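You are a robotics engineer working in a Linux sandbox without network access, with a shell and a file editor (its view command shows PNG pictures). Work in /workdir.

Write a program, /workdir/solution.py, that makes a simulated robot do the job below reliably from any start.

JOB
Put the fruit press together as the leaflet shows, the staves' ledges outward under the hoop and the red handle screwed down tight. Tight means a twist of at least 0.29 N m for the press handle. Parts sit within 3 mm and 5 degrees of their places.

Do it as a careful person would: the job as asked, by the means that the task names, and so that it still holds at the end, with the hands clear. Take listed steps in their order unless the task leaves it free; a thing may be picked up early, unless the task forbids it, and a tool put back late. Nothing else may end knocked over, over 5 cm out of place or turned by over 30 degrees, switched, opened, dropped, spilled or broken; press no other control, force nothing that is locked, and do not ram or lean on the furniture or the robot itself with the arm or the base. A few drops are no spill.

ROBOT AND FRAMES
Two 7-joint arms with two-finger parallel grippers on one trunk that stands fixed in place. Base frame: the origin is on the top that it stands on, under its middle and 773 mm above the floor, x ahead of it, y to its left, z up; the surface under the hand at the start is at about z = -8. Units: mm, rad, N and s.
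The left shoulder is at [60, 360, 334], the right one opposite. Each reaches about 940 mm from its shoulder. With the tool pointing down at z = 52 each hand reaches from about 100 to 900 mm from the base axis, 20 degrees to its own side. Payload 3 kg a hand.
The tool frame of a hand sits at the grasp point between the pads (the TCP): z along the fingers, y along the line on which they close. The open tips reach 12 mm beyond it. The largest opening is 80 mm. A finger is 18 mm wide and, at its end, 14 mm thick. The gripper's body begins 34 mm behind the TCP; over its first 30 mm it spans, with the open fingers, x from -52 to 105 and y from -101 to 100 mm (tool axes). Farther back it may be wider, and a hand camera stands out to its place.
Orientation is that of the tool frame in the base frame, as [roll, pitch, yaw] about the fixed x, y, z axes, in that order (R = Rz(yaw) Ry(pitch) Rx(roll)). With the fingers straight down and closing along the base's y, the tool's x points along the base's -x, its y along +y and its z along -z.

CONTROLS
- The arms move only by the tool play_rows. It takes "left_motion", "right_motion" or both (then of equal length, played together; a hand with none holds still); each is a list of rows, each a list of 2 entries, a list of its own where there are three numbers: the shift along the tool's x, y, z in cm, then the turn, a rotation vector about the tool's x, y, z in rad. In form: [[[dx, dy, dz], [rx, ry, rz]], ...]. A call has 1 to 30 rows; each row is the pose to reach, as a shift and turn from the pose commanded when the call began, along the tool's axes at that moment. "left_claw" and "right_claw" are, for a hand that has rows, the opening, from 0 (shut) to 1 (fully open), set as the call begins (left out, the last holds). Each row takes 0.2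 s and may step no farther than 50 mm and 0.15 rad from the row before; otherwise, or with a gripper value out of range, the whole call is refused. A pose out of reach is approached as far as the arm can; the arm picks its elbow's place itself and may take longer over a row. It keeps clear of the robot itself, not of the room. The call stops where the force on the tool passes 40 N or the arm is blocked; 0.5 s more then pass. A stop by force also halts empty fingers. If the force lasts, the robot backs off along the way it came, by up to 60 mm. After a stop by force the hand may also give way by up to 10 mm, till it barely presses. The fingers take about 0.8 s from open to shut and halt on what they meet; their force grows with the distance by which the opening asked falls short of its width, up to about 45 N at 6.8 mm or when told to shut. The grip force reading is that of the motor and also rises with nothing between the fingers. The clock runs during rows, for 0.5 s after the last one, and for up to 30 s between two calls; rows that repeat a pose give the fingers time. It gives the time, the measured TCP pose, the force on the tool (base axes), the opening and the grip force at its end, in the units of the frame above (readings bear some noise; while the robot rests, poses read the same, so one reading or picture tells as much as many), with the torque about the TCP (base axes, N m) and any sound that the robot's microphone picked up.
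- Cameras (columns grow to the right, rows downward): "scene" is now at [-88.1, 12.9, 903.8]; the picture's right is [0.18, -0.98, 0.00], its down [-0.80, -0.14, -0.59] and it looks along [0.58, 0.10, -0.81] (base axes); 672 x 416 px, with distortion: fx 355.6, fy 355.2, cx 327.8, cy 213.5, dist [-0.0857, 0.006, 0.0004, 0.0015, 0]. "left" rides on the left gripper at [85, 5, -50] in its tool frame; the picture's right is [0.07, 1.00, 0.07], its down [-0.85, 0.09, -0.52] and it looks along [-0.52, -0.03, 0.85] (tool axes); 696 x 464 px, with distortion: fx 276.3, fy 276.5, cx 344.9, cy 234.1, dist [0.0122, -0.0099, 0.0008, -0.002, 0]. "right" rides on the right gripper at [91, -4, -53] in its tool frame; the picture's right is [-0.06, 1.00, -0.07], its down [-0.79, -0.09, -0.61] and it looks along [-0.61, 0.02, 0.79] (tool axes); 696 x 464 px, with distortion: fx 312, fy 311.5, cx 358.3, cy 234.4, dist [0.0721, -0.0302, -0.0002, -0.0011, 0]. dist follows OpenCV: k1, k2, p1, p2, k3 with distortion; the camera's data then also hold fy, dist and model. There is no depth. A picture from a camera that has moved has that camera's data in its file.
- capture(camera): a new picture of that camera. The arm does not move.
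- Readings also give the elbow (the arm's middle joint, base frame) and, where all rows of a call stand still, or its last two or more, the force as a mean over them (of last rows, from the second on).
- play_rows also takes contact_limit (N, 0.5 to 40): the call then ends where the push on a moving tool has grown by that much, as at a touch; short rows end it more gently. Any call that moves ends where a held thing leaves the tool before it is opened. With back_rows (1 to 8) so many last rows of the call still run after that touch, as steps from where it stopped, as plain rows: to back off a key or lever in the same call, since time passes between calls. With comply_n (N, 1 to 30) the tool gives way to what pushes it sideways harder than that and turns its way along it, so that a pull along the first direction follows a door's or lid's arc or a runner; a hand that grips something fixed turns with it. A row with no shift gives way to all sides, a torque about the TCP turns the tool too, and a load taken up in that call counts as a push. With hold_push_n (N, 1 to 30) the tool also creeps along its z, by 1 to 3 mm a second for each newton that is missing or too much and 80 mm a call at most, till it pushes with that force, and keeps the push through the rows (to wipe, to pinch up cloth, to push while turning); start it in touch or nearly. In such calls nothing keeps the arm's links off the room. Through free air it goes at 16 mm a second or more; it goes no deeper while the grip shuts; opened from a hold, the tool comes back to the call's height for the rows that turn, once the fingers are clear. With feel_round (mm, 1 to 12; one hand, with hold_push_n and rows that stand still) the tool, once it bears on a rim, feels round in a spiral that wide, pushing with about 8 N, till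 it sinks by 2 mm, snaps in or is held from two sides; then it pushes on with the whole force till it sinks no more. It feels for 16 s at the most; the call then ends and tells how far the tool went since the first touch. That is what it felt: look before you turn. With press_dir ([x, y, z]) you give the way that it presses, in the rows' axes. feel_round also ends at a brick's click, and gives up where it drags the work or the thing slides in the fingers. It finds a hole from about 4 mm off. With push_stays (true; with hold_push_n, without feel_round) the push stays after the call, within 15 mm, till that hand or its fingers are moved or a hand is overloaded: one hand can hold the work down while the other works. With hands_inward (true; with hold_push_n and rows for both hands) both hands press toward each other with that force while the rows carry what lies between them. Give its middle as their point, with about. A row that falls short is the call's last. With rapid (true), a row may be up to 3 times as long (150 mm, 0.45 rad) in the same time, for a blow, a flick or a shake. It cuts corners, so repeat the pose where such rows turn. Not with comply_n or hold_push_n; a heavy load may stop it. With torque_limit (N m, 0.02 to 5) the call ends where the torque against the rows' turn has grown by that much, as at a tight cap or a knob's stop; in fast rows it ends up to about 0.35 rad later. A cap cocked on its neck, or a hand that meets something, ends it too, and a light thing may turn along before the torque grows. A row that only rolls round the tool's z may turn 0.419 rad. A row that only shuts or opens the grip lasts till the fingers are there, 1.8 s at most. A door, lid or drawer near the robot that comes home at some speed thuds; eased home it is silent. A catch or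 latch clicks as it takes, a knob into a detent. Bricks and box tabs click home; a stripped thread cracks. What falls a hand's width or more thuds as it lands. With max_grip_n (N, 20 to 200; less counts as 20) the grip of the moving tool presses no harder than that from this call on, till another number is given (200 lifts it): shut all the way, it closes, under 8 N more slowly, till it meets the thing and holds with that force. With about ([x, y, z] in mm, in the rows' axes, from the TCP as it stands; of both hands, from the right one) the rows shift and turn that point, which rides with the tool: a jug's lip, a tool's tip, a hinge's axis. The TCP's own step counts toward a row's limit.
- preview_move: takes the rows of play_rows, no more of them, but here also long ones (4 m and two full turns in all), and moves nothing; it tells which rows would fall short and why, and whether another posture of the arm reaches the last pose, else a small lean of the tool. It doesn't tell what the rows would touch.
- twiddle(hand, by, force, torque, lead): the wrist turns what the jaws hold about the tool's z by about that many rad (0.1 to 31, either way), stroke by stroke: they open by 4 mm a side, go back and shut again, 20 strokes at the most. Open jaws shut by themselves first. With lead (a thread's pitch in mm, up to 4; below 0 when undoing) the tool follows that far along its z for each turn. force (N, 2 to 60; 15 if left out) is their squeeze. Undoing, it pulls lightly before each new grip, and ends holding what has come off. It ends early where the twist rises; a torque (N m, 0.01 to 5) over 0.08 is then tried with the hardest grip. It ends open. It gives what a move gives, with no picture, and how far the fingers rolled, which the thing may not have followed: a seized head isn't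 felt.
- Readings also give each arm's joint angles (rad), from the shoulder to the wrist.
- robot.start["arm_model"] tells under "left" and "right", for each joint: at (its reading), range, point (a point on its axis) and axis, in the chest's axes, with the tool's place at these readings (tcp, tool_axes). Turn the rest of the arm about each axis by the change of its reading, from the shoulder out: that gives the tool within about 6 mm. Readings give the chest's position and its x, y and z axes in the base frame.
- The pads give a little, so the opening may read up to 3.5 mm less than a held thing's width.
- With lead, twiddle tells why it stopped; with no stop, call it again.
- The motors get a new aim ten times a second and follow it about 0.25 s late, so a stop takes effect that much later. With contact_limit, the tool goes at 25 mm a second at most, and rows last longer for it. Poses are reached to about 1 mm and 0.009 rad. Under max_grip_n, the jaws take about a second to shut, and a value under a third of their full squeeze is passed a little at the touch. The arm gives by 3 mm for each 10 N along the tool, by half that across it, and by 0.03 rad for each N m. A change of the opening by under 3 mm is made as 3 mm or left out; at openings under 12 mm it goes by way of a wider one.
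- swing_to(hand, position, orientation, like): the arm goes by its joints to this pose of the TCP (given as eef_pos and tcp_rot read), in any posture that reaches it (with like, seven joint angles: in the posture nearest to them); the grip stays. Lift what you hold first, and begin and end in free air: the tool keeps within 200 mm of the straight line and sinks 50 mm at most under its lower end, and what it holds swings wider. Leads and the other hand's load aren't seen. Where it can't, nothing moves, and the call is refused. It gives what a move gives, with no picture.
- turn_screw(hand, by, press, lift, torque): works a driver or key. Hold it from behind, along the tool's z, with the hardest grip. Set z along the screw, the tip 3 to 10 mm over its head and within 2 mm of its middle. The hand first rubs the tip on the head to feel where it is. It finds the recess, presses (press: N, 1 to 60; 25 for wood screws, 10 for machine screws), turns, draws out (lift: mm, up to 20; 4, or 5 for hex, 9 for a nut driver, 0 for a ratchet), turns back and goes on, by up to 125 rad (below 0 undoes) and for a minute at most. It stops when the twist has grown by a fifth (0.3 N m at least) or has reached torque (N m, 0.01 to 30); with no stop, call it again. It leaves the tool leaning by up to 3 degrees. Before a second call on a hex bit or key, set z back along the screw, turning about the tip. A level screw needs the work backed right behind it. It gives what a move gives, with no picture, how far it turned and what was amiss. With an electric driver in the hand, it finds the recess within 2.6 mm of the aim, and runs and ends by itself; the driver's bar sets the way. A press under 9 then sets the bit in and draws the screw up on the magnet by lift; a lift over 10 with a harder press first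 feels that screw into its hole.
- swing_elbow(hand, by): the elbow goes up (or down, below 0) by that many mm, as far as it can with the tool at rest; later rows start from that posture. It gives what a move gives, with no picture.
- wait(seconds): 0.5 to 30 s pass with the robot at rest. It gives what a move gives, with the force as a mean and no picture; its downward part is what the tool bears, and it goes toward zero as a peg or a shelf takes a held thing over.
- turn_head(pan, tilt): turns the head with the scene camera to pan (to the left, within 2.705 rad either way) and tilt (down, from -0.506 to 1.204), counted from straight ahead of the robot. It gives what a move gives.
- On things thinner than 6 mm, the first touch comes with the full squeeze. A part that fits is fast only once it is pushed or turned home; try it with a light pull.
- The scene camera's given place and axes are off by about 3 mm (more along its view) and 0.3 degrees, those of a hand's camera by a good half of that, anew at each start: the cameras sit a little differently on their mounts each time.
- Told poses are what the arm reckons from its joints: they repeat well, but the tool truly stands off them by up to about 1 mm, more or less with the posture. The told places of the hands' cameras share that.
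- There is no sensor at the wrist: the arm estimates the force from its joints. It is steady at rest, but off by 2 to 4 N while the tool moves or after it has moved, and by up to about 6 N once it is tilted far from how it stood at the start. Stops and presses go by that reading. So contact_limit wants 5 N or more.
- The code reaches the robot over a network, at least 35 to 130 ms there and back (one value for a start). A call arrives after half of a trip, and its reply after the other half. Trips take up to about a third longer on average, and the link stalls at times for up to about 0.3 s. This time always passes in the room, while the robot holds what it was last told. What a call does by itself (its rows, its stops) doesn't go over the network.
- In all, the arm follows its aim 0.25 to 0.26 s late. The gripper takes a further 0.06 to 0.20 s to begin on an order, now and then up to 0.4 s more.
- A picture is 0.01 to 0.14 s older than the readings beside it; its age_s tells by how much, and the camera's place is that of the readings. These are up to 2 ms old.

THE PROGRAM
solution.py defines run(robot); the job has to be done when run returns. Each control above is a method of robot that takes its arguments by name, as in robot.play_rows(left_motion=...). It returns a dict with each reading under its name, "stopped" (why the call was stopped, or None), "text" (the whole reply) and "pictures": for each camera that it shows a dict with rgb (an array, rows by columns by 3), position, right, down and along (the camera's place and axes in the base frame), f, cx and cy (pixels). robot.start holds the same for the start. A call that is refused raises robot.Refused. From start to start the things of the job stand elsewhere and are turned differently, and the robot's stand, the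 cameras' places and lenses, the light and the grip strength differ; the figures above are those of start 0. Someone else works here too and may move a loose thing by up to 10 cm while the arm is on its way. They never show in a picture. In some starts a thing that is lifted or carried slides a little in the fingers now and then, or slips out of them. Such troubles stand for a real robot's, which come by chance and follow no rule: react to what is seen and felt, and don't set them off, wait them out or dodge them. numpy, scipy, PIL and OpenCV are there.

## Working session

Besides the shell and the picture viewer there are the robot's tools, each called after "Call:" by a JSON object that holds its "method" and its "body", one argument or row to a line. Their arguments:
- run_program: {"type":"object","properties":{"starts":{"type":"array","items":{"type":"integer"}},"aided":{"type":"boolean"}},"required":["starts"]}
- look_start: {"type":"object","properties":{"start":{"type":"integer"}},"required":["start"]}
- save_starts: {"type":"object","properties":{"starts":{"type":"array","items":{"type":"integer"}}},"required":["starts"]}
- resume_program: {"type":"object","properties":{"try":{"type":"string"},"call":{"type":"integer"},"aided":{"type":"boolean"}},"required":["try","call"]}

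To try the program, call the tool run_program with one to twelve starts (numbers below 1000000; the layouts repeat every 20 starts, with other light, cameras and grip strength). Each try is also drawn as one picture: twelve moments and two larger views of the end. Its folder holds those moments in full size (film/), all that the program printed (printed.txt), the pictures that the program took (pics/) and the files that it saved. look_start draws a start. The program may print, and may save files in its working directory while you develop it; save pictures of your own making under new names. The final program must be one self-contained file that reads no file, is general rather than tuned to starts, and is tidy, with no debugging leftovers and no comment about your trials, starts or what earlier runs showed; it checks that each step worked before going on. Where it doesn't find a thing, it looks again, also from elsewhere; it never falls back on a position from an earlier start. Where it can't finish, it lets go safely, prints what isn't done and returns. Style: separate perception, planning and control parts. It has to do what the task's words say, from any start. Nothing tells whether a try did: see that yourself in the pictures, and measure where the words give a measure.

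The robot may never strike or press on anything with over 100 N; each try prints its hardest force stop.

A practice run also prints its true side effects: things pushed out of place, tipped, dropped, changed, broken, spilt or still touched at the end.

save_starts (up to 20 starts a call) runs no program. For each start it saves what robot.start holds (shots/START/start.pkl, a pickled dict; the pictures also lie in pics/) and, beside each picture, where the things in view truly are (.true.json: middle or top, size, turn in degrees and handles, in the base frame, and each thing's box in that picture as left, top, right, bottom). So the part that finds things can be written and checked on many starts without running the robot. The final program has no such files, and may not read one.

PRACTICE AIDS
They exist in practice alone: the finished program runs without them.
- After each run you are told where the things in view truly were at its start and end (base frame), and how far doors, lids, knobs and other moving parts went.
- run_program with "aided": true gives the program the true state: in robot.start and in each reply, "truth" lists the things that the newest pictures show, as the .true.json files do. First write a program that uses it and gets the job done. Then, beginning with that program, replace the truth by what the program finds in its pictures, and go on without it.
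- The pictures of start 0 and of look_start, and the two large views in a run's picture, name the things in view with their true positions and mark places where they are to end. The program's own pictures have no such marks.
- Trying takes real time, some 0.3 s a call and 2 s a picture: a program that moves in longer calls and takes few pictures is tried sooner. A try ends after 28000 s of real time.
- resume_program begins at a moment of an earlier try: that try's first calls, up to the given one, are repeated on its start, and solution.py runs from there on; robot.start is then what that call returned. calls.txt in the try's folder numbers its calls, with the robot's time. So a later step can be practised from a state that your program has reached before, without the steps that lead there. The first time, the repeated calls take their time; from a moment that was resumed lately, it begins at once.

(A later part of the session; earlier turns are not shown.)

Call:
{"method": "run_program", "body": {
  "starts": [1,2,3,4,5,6,7,8,9,20],
  "aided": true
}}

```text
start 1: the program ran to its end; ended at 59 s after 42 calls; force stops 0; side effects: none; picture: runs/012_start1/film.png
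truly, at the start (base frame, mm): fruit press pan middle [584.0, -1.0, 70.0], turned 115.0 degrees; press drain plate middle [672.0, 335.0, 30.0], turned -50.0 degrees; press stave middle [482.0, -367.0, 44.0], turned 77.0 degrees; press stave middle [449.0, -278.0, 44.0], turned 94.0 degrees; press stave middle [448.0, -202.0, 44.0], turned 84.0 degrees; press stave middle [516.0, -375.0, 44.0], turned 95.0 degrees; press stave middle [514.0, -300.0, 44.0], turned 85.0 degrees; press stave middle [544.0, -215.0, 44.0], turned 87.0 degrees; press stave middle [597.0, -367.0, 44.0], turned 74.0 degrees; press stave middle [590.0, -300.0, 44.0], turned 86.0 degrees; press stave middle [620.0, -218.0, 44.0], turned 87.0 degrees; press stave middle [676.0, -298.0, 44.0], turned 94.0 degrees; press hoop middle [520.0, 347.0, 8.0], turned 111.0 degrees; pressing plate middle [581.0, 223.0, 15.0], turned -76.0 degrees; round press block middle [741.0, 242.0, 8.0], turned 148.0 degrees; round press block middle [769.0, 462.0, 0.0], turned -78.0 degrees
truly, at the end (base frame, mm): fruit press pan middle [584.0, -1.0, 70.0], turned 115.0 degrees; press drain plate middle [672.0, 335.0, 30.0], turned -50.0 degrees; press stave middle [482.0, -367.0, 44.0], turned 77.0 degrees; press stave middle [449.0, -278.0, 44.0], turned 94.0 degrees; press stave middle [448.0, -202.0, 44.0], turned 84.0 degrees; press stave middle [516.0, -375.0, 44.0], turned 95.0 degrees; press stave middle [514.0, -300.0, 44.0], turned 85.0 degrees; press stave middle [544.0, -215.0, 44.0], turned 87.0 degrees; press stave middle [597.0, -367.0, 44.0], turned 74.0 degrees; press stave middle [590.0, -300.0, 44.0], turned 86.0 degrees; press stave middle [620.0, -218.0, 44.0], turned 87.0 degrees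; press stave middle [676.0, -298.0, 44.0], turned 94.0 degrees; press hoop middle [520.0, 347.0, 8.0], turned 111.0 degrees; pressing plate middle [581.0, 223.0, 15.0], turned -76.0 degrees; round press block middle [741.0, 242.0, 8.0], turned 148.0 degrees; round press block middle [769.0, 462.0, 0.0], turned -78.0 degrees
   q [0.147, -0.377, -0.232, 2.492, -0.098, 1.016, -1.587]
swing right t=35.8 [479.5, -379.7, 319.5] [-3.14, -0.004, -1.571] F [0.5, 0.4, -1.6] T [-0.03, 0.07, -0.18] w 79.9 0.0 None
[-0.047, -0.374, 0.002, 2.499, -0.002, 1.014, -1.616]

start 2: the program ran to its end; ended at 58 s after 42 calls; force stops 0; side effects: none; picture: runs/012_start2/film.png
truly, at the start (base frame, mm): fruit press pan middle [471.0, -31.0, 74.0], turned 104.0 degrees; press drain plate middle [534.0, 299.0, 36.0], turned -123.0 degrees; press stave middle [327.0, -411.0, 48.0], turned 89.0 degrees; press stave middle [341.0, -338.0, 48.0], turned 103.0 degrees; press stave middle [367.0, -246.0, 48.0], turned 84.0 degrees; press stave middle [444.0, -403.0, 48.0], turned 104.0 degrees; press stave middle [434.0, -334.0, 48.0], turned 84.0 degrees; press stave middle [459.0, -248.0, 48.0], turned 81.0 degrees; press stave middle [480.0, -426.0, 48.0], turned 73.0 degrees; press stave middle [486.0, -340.0, 48.0], turned 73.0 degrees; press stave middle [517.0, -263.0, 48.0], turned 84.0 degrees; press stave middle [558.0, -349.0, 48.0], turned 68.0 degrees; press hoop middle [387.0, 367.0, 12.0], turned 89.0 degrees; pressing plate middle [500.0, 207.0, 21.0], turned -131.0 degrees; round press block middle [637.0, 141.0, 13.0], turned -153.0 degrees; round press block middle [657.0, 225.0, 13.0], turned 62.0 degrees
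truly, at the end (base frame, mm): fruit press pan middle [471.0, -31.0, 74.0], turned 104.0 degrees; press drain plate middle [534.0, 299.0, 36.0], turned -123.0 degrees; press stave middle [327.0, -411.0, 48.0], turned 89.0 degrees; press stave middle [341.0, -338.0, 48.0], turned 103.0 degrees; press stave middle [367.0, -246.0, 48.0], turned 84.0 degrees; press stave middle [444.0, -403.0, 48.0], turned 104.0 degrees; press stave middle [434.0, -334.0, 48.0], turned 84.0 degrees; press stave middle [459.0, -248.0, 48.0], turned 81.0 degrees; press stave middle [480.0, -426.0, 48.0], turned 73.0 degrees; press stave middle [486.0, -340.0, 48.0], turned 73.0 degrees; press stave middle [517.0, -263.0, 48.0], turned 84.0 degrees; press stave middle [558.0, -349.0, 48.0], turned 68.0 degrees; press hoop middle [387.0, 367.0, 12.0], turned 89.0 degrees; pressing plate middle [500.0, 207.0, 21.0], turned -131.0 degrees; round press block middle [637.0, 141.0, 13.0], turned -153.0 degrees; round press block middle [657.0, 225.0, 13.0], turned 62.0 degrees
   q [0.089, -0.375, -0.176, 2.492, -0.072, 1.019, -1.613]
swing right t=35.0 [480.0, -379.8, 319.9] [3.142, -0.004, -1.569] F [-1.6, 0.2, -0.1] T [-0.05, -0.15, -0.27] w 79.9 0.0 None
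[-0.054, -0.37, 0.009, 2.494, -0.002, 1.018, -1.618]

start 3: the program ran to its end; ended at 59 s after 42 calls; force stops 0; side effects: none; picture: runs/012_start3/film.png
truly, at the start (base frame, mm): fruit press pan middle [509.0, 59.0, 69.0], turned 86.0 degrees; press drain plate middle [580.0, 394.0, 29.0], turned 137.0 degrees; press stave middle [397.0, -326.0, 43.0], turned 83.0 degrees; press stave middle [400.0, -240.0, 43.0], turned 98.0 degrees; press stave middle [435.0, -172.0, 43.0], turned 86.0 degrees; press stave middle [473.0, -341.0, 43.0], turned 92.0 degrees; press stave middle [510.0, -251.0, 43.0], turned 92.0 degrees; press stave middle [481.0, -176.0, 43.0], turned 85.0 degrees; press stave middle [566.0, -334.0, 43.0], turned 88.0 degrees; press stave middle [548.0, -269.0, 43.0], turned 86.0 degrees; press stave middle [588.0, -166.0, 43.0], turned 95.0 degrees; press stave middle [629.0, -256.0, 43.0], turned 88.0 degrees; press hoop middle [376.0, 404.0, 6.0], turned -160.0 degrees; pressing plate middle [467.0, 281.0, 14.0], turned 112.0 degrees; round press block middle [643.0, 248.0, 7.0], turned 90.0 degrees; round press block middle [641.0, 317.0, 7.0], turned 94.0 degrees
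truly, at the end (base frame, mm): fruit press pan middle [509.0, 59.0, 69.0], turned 86.0 degrees; press drain plate middle [580.0, 394.0, 29.0], turned 137.0 degrees; press stave middle [397.0, -326.0, 43.0], turned 83.0 degrees; press stave middle [400.0, -240.0, 43.0], turned 98.0 degrees; press stave middle [435.0, -172.0, 43.0], turned 86.0 degrees; press stave middle [473.0, -341.0, 43.0], turned 92.0 degrees; press stave middle [510.0, -251.0, 43.0], turned 92.0 degrees; press stave middle [481.0, -176.0, 43.0], turned 85.0 degrees; press stave middle [566.0, -334.0, 43.0], turned 88.0 degrees; press stave middle [548.0, -269.0, 43.0], turned 86.0 degrees; press stave middle [588.0, -166.0, 43.0], turned 95.0 degrees; press stave middle [629.0, -256.0, 43.0], turned 88.0 degrees; press hoop middle [376.0, 404.0, 6.0], turned -160.0 degrees; pressing plate middle [467.0, 281.0, 14.0], turned 112.0 degrees; round press block middle [643.0, 248.0, 7.0], turned 90.0 degrees; round press block middle [641.0, 317.0, 7.0], turned 94.0 degrees
   q [0.084, -0.375, -0.173, 2.494, -0.072, 1.016, -1.607]
swing right t=35.8 [480.3, -380.1, 319.6] [3.142, 0.003, -1.571] F [2.8, 2.6, -0.2] T [-0.25, 0.26, -0.06] w 80.2 0.1 None
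[-0.056, -0.37, 0.007, 2.494, 0.007, 1.018, -1.625]

start 4: the program ran to its end; ended at 59 s after 42 calls; force stops 0; side effects: none; picture: runs/012_start4/film.png
truly, at the start (base frame, mm): fruit press pan middle [585.0, -59.0, 70.0], turned 81.0 degrees; press drain plate middle [631.0, 362.0, 31.0], turned -135.0 degrees; press stave middle [424.0, -409.0, 44.0], turned 98.0 degrees; press stave middle [421.0, -313.0, 44.0], turned 76.0 degrees; press stave middle [456.0, -243.0, 44.0], turned 85.0 degrees; press stave middle [499.0, -400.0, 44.0], turned 94.0 degrees; press stave middle [502.0, -349.0, 44.0], turned 101.0 degrees; press stave middle [554.0, -241.0, 44.0], turned 65.0 degrees; press stave middle [568.0, -407.0, 44.0], turned 75.0 degrees; press stave middle [581.0, -342.0, 44.0], turned 93.0 degrees; press stave middle [624.0, -253.0, 44.0], turned 81.0 degrees; press stave middle [662.0, -324.0, 44.0], turned 81.0 degrees; press hoop middle [468.0, 391.0, 5.0], turned -169.0 degrees; pressing plate middle [612.0, 188.0, 15.0], turned 50.0 degrees; round press block middle [719.0, 190.0, 8.0], turned -77.0 degrees; round press block middle [722.0, 301.0, 8.0], turned 144.0 degrees
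truly, at the end (base frame, mm): fruit press pan middle [585.0, -59.0, 70.0], turned 81.0 degrees; press drain plate middle [631.0, 362.0, 31.0], turned -135.0 degrees; press stave middle [424.0, -409.0, 44.0], turned 98.0 degrees; press stave middle [421.0, -313.0, 44.0], turned 76.0 degrees; press stave middle [456.0, -243.0, 44.0], turned 85.0 degrees; press stave middle [499.0, -400.0, 44.0], turned 94.0 degrees; press stave middle [502.0, -349.0, 44.0], turned 101.0 degrees; press stave middle [554.0, -241.0, 44.0], turned 65.0 degrees; press stave middle [568.0, -407.0, 44.0], turned 75.0 degrees; press stave middle [581.0, -342.0, 44.0], turned 93.0 degrees; press stave middle [624.0, -253.0, 44.0], turned 81.0 degrees; press stave middle [662.0, -324.0, 44.0], turned 81.0 degrees; press hoop middle [468.0, 391.0, 5.0], turned -169.0 degrees; pressing plate middle [612.0, 188.0, 15.0], turned 50.0 degrees; round press block middle [719.0, 190.0, 8.0], turned -77.0 degrees; round press block middle [722.0, 301.0, 8.0], turned 144.0 degrees
   q [0.178, -0.377, -0.26, 2.487, -0.106, 1.026, -1.583]
swing right t=35.6 [480.0, -379.8, 319.9] [3.14, 0.0, -1.571] F [-3.1, 0.1, 0.4] T [-0.05, -0.25, 0.08] w 80.1 0.1 None
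[-0.051, -0.37, 0.003, 2.494, 0.002, 1.018, -1.618]

start 5: the program ran to its end; ended at 56 s after 42 calls; force stops 0; side effects: none; picture: runs/012_start5/film.png
truly, at the start (base frame, mm): fruit press pan middle [523.0, 70.0, 70.0], turned 105.0 degrees; press drain plate middle [496.0, 453.0, 29.0], turned -22.0 degrees; press stave middle [407.0, -341.0, 43.0], turned 103.0 degrees; press stave middle [394.0, -249.0, 43.0], turned 98.0 degrees; press stave middle [432.0, -151.0, 43.0], turned 80.0 degrees; press stave middle [483.0, -333.0, 43.0], turned 95.0 degrees; press stave middle [476.0, -254.0, 43.0], turned 103.0 degrees; press stave middle [478.0, -159.0, 43.0], turned 94.0 degrees; press stave middle [557.0, -317.0, 43.0], turned 101.0 degrees; press stave middle [559.0, -234.0, 43.0], turned 86.0 degrees; press stave middle [553.0, -164.0, 43.0], turned 77.0 degrees; press stave middle [635.0, -226.0, 43.0], turned 96.0 degrees; press hoop middle [383.0, 383.0, 5.0], turned -69.0 degrees; pressing plate middle [497.0, 307.0, 13.0], turned 70.0 degrees; round press block middle [598.0, 286.0, 5.0], turned -121.0 degrees; round press block middle [593.0, 357.0, 5.0], turned 53.0 degrees
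truly, at the end (base frame, mm): fruit press pan middle [523.0, 70.0, 70.0], turned 105.0 degrees; press drain plate middle [496.0, 453.0, 29.0], turned -22.0 degrees; press stave middle [407.0, -341.0, 43.0], turned 103.0 degrees; press stave middle [394.0, -249.0, 43.0], turned 98.0 degrees; press stave middle [432.0, -151.0, 43.0], turned 80.0 degrees; press stave middle [483.0, -333.0, 43.0], turned 95.0 degrees; press stave middle [476.0, -254.0, 43.0], turned 103.0 degrees; press stave middle [478.0, -159.0, 43.0], turned 94.0 degrees; press stave middle [557.0, -317.0, 43.0], turned 101.0 degrees; press stave middle [559.0, -234.0, 43.0], turned 86.0 degrees; press stave middle [553.0, -164.0, 43.0], turned 77.0 degrees; press stave middle [635.0, -226.0, 43.0], turned 96.0 degrees; press hoop middle [383.0, 383.0, 5.0], turned -69.0 degrees; pressing plate middle [497.0, 307.0, 13.0], turned 70.0 degrees; round press block middle [598.0, 286.0, 5.0], turned -121.0 degrees; round press block middle [593.0, 357.0, 5.0], turned 53.0 degrees
   q [0.115, -0.375, -0.202, 2.491, -0.086, 1.019, -1.6]
swing right t=34.3 [479.5, -380.2, 320.6] [-3.138, -0.002, -1.572] F [0.4, -0.3, -1.8] T [0.15, 0.05, 0.03] w 80.0 0.2 None
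[-0.049, -0.374, 0.002, 2.498, 0.0, 1.016, -1.616]

start 6: the program ran to its end; ended at 60 s after 42 calls; force stops 0; side effects: none; picture: runs/012_start6/film.png
truly, at the start (base frame, mm): fruit press pan middle [496.0, 25.0, 76.0], turned 82.0 degrees; press drain plate middle [641.0, 321.0, 36.0], turned -32.0 degrees; press stave middle [304.0, -364.0, 49.0], turned 79.0 degrees; press stave middle [327.0, -289.0, 49.0], turned 84.0 degrees; press stave middle [318.0, -207.0, 49.0], turned 88.0 degrees; press stave middle [395.0, -378.0, 49.0], turned 84.0 degrees; press stave middle [378.0, -293.0, 49.0], turned 100.0 degrees; press stave middle [396.0, -213.0, 49.0], turned 74.0 degrees; press stave middle [457.0, -369.0, 49.0], turned 76.0 degrees; press stave middle [480.0, -305.0, 49.0], turned 84.0 degrees; press stave middle [469.0, -208.0, 49.0], turned 89.0 degrees; press stave middle [573.0, -299.0, 49.0], turned 84.0 degrees; press hoop middle [413.0, 353.0, 13.0], turned -138.0 degrees; pressing plate middle [488.0, 233.0, 21.0], turned -32.0 degrees; round press block middle [642.0, 184.0, 13.0], turned 140.0 degrees; round press block middle [518.0, 329.0, 13.0], turned -34.0 degrees
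truly, at the end (base frame, mm): fruit press pan middle [496.0, 25.0, 76.0], turned 82.0 degrees; press drain plate middle [641.0, 321.0, 36.0], turned -32.0 degrees; press stave middle [304.0, -364.0, 49.0], turned 79.0 degrees; press stave middle [327.0, -289.0, 49.0], turned 84.0 degrees; press stave middle [318.0, -207.0, 49.0], turned 88.0 degrees; press stave middle [395.0, -378.0, 49.0], turned 84.0 degrees; press stave middle [378.0, -293.0, 49.0], turned 100.0 degrees; press stave middle [396.0, -213.0, 49.0], turned 74.0 degrees; press stave middle [457.0, -369.0, 49.0], turned 76.0 degrees; press stave middle [480.0, -305.0, 49.0], turned 84.0 degrees; press stave middle [469.0, -208.0, 49.0], turned 89.0 degrees; press stave middle [573.0, -299.0, 49.0], turned 84.0 degrees; press hoop middle [413.0, 353.0, 13.0], turned -138.0 degrees; pressing plate middle [488.0, 233.0, 21.0], turned -32.0 degrees; round press block middle [642.0, 184.0, 13.0], turned 140.0 degrees; round press block middle [518.0, 329.0, 13.0], turned -34.0 degrees
   q [0.127, -0.377, -0.209, 2.494, -0.091, 1.014, -1.593]
swing right t=36.2 [479.9, -380.5, 319.8] [3.14, 0.002, -1.571] F [0.4, 0.8, -0.8] T [-0.2, 0.03, -0.08] w 79.9 0.0 None
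[-0.054, -0.37, 0.003, 2.494, 0.003, 1.019, -1.621]

start 7: the program ran to its end; ended at 61 s after 42 calls; force stops 0; side effects: none; picture: runs/012_start7/film.png
truly, at the start (base frame, mm): fruit press pan middle [506.0, 38.0, 67.0], turned 98.0 degrees; press drain plate middle [691.0, 427.0, 26.0], turned -170.0 degrees; press stave middle [448.0, -340.0, 41.0], turned 90.0 degrees; press stave middle [414.0, -263.0, 41.0], turned 88.0 degrees; press stave middle [405.0, -186.0, 41.0], turned 74.0 degrees; press stave middle [487.0, -332.0, 41.0], turned 80.0 degrees; press stave middle [487.0, -261.0, 41.0], turned 95.0 degrees; press stave middle [487.0, -182.0, 41.0], turned 109.0 degrees; press stave middle [582.0, -340.0, 41.0], turned 91.0 degrees; press stave middle [595.0, -246.0, 41.0], turned 92.0 degrees; press stave middle [579.0, -182.0, 41.0], turned 91.0 degrees; press stave middle [672.0, -245.0, 41.0], turned 97.0 degrees; press hoop middle [404.0, 389.0, 6.0], turned 153.0 degrees; pressing plate middle [540.0, 266.0, 14.0], turned -115.0 degrees; round press block middle [592.0, 400.0, 6.0], turned 49.0 degrees; round press block middle [633.0, 347.0, 6.0], turned 122.0 degrees
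truly, at the end (base frame, mm): fruit press pan middle [506.0, 38.0, 67.0], turned 98.0 degrees; press drain plate middle [691.0, 427.0, 26.0], turned -170.0 degrees; press stave middle [448.0, -340.0, 41.0], turned 90.0 degrees; press stave middle [414.0, -263.0, 41.0], turned 88.0 degrees; press stave middle [405.0, -186.0, 41.0], turned 74.0 degrees; press stave middle [487.0, -332.0, 41.0], turned 80.0 degrees; press stave middle [487.0, -261.0, 41.0], turned 95.0 degrees; press stave middle [487.0, -182.0, 41.0], turned 109.0 degrees; press stave middle [582.0, -340.0, 41.0], turned 91.0 degrees; press stave middle [595.0, -246.0, 41.0], turned 92.0 degrees; press stave middle [579.0, -182.0, 41.0], turned 91.0 degrees; press stave middle [672.0, -245.0, 41.0], turned 97.0 degrees; press hoop middle [404.0, 389.0, 6.0], turned 153.0 degrees; pressing plate middle [540.0, 266.0, 14.0], turned -115.0 degrees; round press block middle [592.0, 400.0, 6.0], turned 49.0 degrees; round press block middle [633.0, 347.0, 6.0], turned 122.0 degrees
   q [0.201, -0.382, -0.281, 2.489, -0.12, 1.023, -1.573]
swing right t=36.6 [479.8, -380.0, 319.9] [-3.14, 0.002, -1.571] F [-1.1, -0.3, -0.2] T [0.0, -0.16, -0.04] w 80.0 0.0 None
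[-0.051, -0.372, 0.002, 2.496, 0.002, 1.016, -1.621]

start 8: the program ran to its end; ended at 57 s after 42 calls; force stops 0; side effects: none; picture: runs/012_start8/film.png
truly, at the start (base frame, mm): fruit press pan middle [511.0, -53.0, 71.0], turned 96.0 degrees; press drain plate middle [580.0, 367.0, 33.0], turned 103.0 degrees; press stave middle [366.0, -403.0, 46.0], turned 67.0 degrees; press stave middle [390.0, -326.0, 46.0], turned 85.0 degrees; press stave middle [376.0, -234.0, 46.0], turned 68.0 degrees; press stave middle [457.0, -412.0, 46.0], turned 85.0 degrees; press stave middle [465.0, -333.0, 46.0], turned 85.0 degrees; press stave middle [472.0, -254.0, 46.0], turned 85.0 degrees; press stave middle [511.0, -408.0, 46.0], turned 65.0 degrees; press stave middle [559.0, -328.0, 46.0], turned 98.0 degrees; press stave middle [530.0, -258.0, 46.0], turned 85.0 degrees; press stave middle [587.0, -341.0, 46.0], turned 89.0 degrees; press hoop middle [396.0, 316.0, 10.0], turned -173.0 degrees; pressing plate middle [569.0, 167.0, 18.0], turned -9.0 degrees; round press block middle [712.0, 167.0, 10.0], turned -99.0 degrees; round press block middle [686.0, 245.0, 10.0], turned 157.0 degrees
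truly, at the end (base frame, mm): fruit press pan middle [511.0, -53.0, 71.0], turned 96.0 degrees; press drain plate middle [580.0, 367.0, 33.0], turned 103.0 degrees; press stave middle [366.0, -403.0, 46.0], turned 67.0 degrees; press stave middle [390.0, -326.0, 46.0], turned 85.0 degrees; press stave middle [376.0, -234.0, 46.0], turned 68.0 degrees; press stave middle [457.0, -412.0, 46.0], turned 85.0 degrees; press stave middle [465.0, -333.0, 46.0], turned 85.0 degrees; press stave middle [472.0, -254.0, 46.0], turned 85.0 degrees; press stave middle [511.0, -408.0, 46.0], turned 65.0 degrees; press stave middle [559.0, -328.0, 46.0], turned 98.0 degrees; press stave middle [530.0, -258.0, 46.0], turned 85.0 degrees; press stave middle [587.0, -341.0, 46.0], turned 89.0 degrees; press hoop middle [396.0, 316.0, 10.0], turned -173.0 degrees; pressing plate middle [569.0, 167.0, 18.0], turned -9.0 degrees; round press block middle [712.0, 167.0, 10.0], turned -99.0 degrees; round press block middle [686.0, 245.0, 10.0], turned 157.0 degrees
   q [0.276, -0.391, -0.353, 2.485, -0.152, 1.03, -1.548]
swing right t=34.3 [480.0, -380.1, 320.0] [-3.138, -0.002, -1.574] F [0.7, -1.9, -2.3] T [0.04, -0.03, 0.04] w 80.0 0.0 None
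[-0.052, -0.372, 0.005, 2.496, 0.002, 1.014, -1.616]

start 9: the program ran to its end; ended at 56 s after 42 calls; force stops 0; side effects: none; picture: runs/012_start9/film.png
truly, at the start (base frame, mm): fruit press pan middle [550.0, 115.0, 70.0], turned 70.0 degrees; press drain plate middle [536.0, 478.0, 29.0], turned -86.0 degrees; press stave middle [477.0, -273.0, 43.0], turned 88.0 degrees; press stave middle [450.0, -211.0, 43.0], turned 95.0 degrees; press stave middle [457.0, -107.0, 43.0], turned 110.0 degrees; press stave middle [536.0, -287.0, 43.0], turned 95.0 degrees; press stave middle [505.0, -206.0, 43.0], turned 83.0 degrees; press stave middle [520.0, -120.0, 43.0], turned 95.0 degrees; press stave middle [586.0, -275.0, 43.0], turned 88.0 degrees; press stave middle [607.0, -196.0, 43.0], turned 98.0 degrees; press stave middle [579.0, -98.0, 43.0], turned 111.0 degrees; press stave middle [673.0, -210.0, 43.0], turned 110.0 degrees; press hoop middle [359.0, 457.0, 3.0], turned -99.0 degrees; pressing plate middle [558.0, 352.0, 13.0], turned 159.0 degrees; round press block middle [670.0, 373.0, 5.0], turned 95.0 degrees; round press block middle [653.0, 435.0, 5.0], turned 5.0 degrees
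truly, at the end (base frame, mm): fruit press pan middle [550.0, 115.0, 70.0], turned 70.0 degrees; press drain plate middle [536.0, 478.0, 29.0], turned -86.0 degrees; press stave middle [477.0, -273.0, 43.0], turned 88.0 degrees; press stave middle [450.0, -211.0, 43.0], turned 95.0 degrees; press stave middle [457.0, -107.0, 43.0], turned 110.0 degrees; press stave middle [536.0, -287.0, 43.0], turned 95.0 degrees; press stave middle [505.0, -206.0, 43.0], turned 83.0 degrees; press stave middle [520.0, -120.0, 43.0], turned 95.0 degrees; press stave middle [586.0, -275.0, 43.0], turned 88.0 degrees; press stave middle [607.0, -196.0, 43.0], turned 98.0 degrees; press stave middle [579.0, -98.0, 43.0], turned 111.0 degrees; press stave middle [673.0, -210.0, 43.0], turned 110.0 degrees; press hoop middle [359.0, 457.0, 3.0], turned -99.0 degrees; pressing plate middle [558.0, 352.0, 13.0], turned 159.0 degrees; round press block middle [670.0, 373.0, 5.0], turned 95.0 degrees; round press block middle [653.0, 435.0, 5.0], turned 5.0 degrees
   q [0.749, -0.518, -0.785, 2.471, -0.4, 1.091, -1.346]
swing right t=34.1 [479.6, -379.9, 319.8] [-3.14, 0.0, -1.571] F [0.1, -0.9, -0.6] T [0.06, 0.03, 0.01] w 79.9 0.1 None
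[-0.044, -0.374, -0.003, 2.498, -0.002, 1.016, -1.618]

start 20: the program ran to its end; ended at 56 s after 42 calls; force stops 0; side effects: none; picture: runs/012_start20/film.png
truly, at the start (base frame, mm): fruit press pan middle [571.0, 49.0, 67.0], turned 111.0 degrees; press drain plate middle [552.0, 426.0, 28.0], turned -160.0 degrees; press stave middle [409.0, -303.0, 41.0], turned 84.0 degrees; press stave middle [400.0, -226.0, 41.0], turned 93.0 degrees; press stave middle [399.0, -159.0, 41.0], turned 81.0 degrees; press stave middle [476.0, -318.0, 41.0], turned 88.0 degrees; press stave middle [512.0, -237.0, 41.0], turned 86.0 degrees; press stave middle [468.0, -152.0, 41.0], turned 107.0 degrees; press stave middle [556.0, -312.0, 41.0], turned 102.0 degrees; press stave middle [586.0, -241.0, 41.0], turned 92.0 degrees; press stave middle [551.0, -155.0, 41.0], turned 95.0 degrees; press stave middle [661.0, -226.0, 41.0], turned 101.0 degrees; press hoop middle [376.0, 426.0, 6.0], turned -153.0 degrees; pressing plate middle [527.0, 292.0, 13.0], turned 2.0 degrees; round press block middle [666.0, 306.0, 6.0], turned -122.0 degrees; round press block middle [537.0, 525.0, 3.0], turned -147.0 degrees
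truly, at the end (base frame, mm): fruit press pan middle [571.0, 49.0, 67.0], turned 111.0 degrees; press drain plate middle [552.0, 426.0, 28.0], turned -160.0 degrees; press stave middle [409.0, -303.0, 41.0], turned 84.0 degrees; press stave middle [400.0, -226.0, 41.0], turned 93.0 degrees; press stave middle [399.0, -159.0, 41.0], turned 81.0 degrees; press stave middle [476.0, -318.0, 41.0], turned 88.0 degrees; press stave middle [512.0, -237.0, 41.0], turned 86.0 degrees; press stave middle [468.0, -152.0, 41.0], turned 107.0 degrees; press stave middle [556.0, -312.0, 41.0], turned 102.0 degrees; press stave middle [586.0, -241.0, 41.0], turned 92.0 degrees; press stave middle [551.0, -155.0, 41.0], turned 95.0 degrees; press stave middle [661.0, -226.0, 41.0], turned 101.0 degrees; press hoop middle [376.0, 426.0, 6.0], turned -153.0 degrees; pressing plate middle [527.0, 292.0, 13.0], turned 2.0 degrees; round press block middle [666.0, 306.0, 6.0], turned -122.0 degrees; round press block middle [537.0, 525.0, 3.0], turned -147.0 degrees
   q [0.199, -0.38, -0.281, 2.489, -0.117, 1.023, -1.573]
swing right t=34.4 [479.5, -380.0, 320.5] [-3.139, -0.003, -1.576] F [-0.4, 1.9, 0.2] T [-0.31, -0.19, -0.3] w 80.0 0.0 None
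[-0.052, -0.374, 0.007, 2.498, -0.002, 1.018, -1.613]
```

```bash
cd /workdir; ls runs; python3 -c "
import pickle,cv2,numpy as np,glob
ims=[pickle.load(open(f,'rb'))['rgb'][::-1,::-1,::-1][80:400,110:590] for f in sorted(glob.glob('runs/*/leaflet.pkl'))]
ims+=[ims[0]*0]*2
cv2.imwrite('v/a.png',np.vstack([np.hstack(ims[i:i+4]) for i in (0,4,8)]))
"
```

```text
002_start1
003_start0
004_start0
005_start0
006_start0
007_start0
008_start0
009_start0
010_start0
011_start0
012_start1
012_start2
012_start20
012_start3
012_start4
012_start5
012_start6
012_start7
012_start8
012_start9
```

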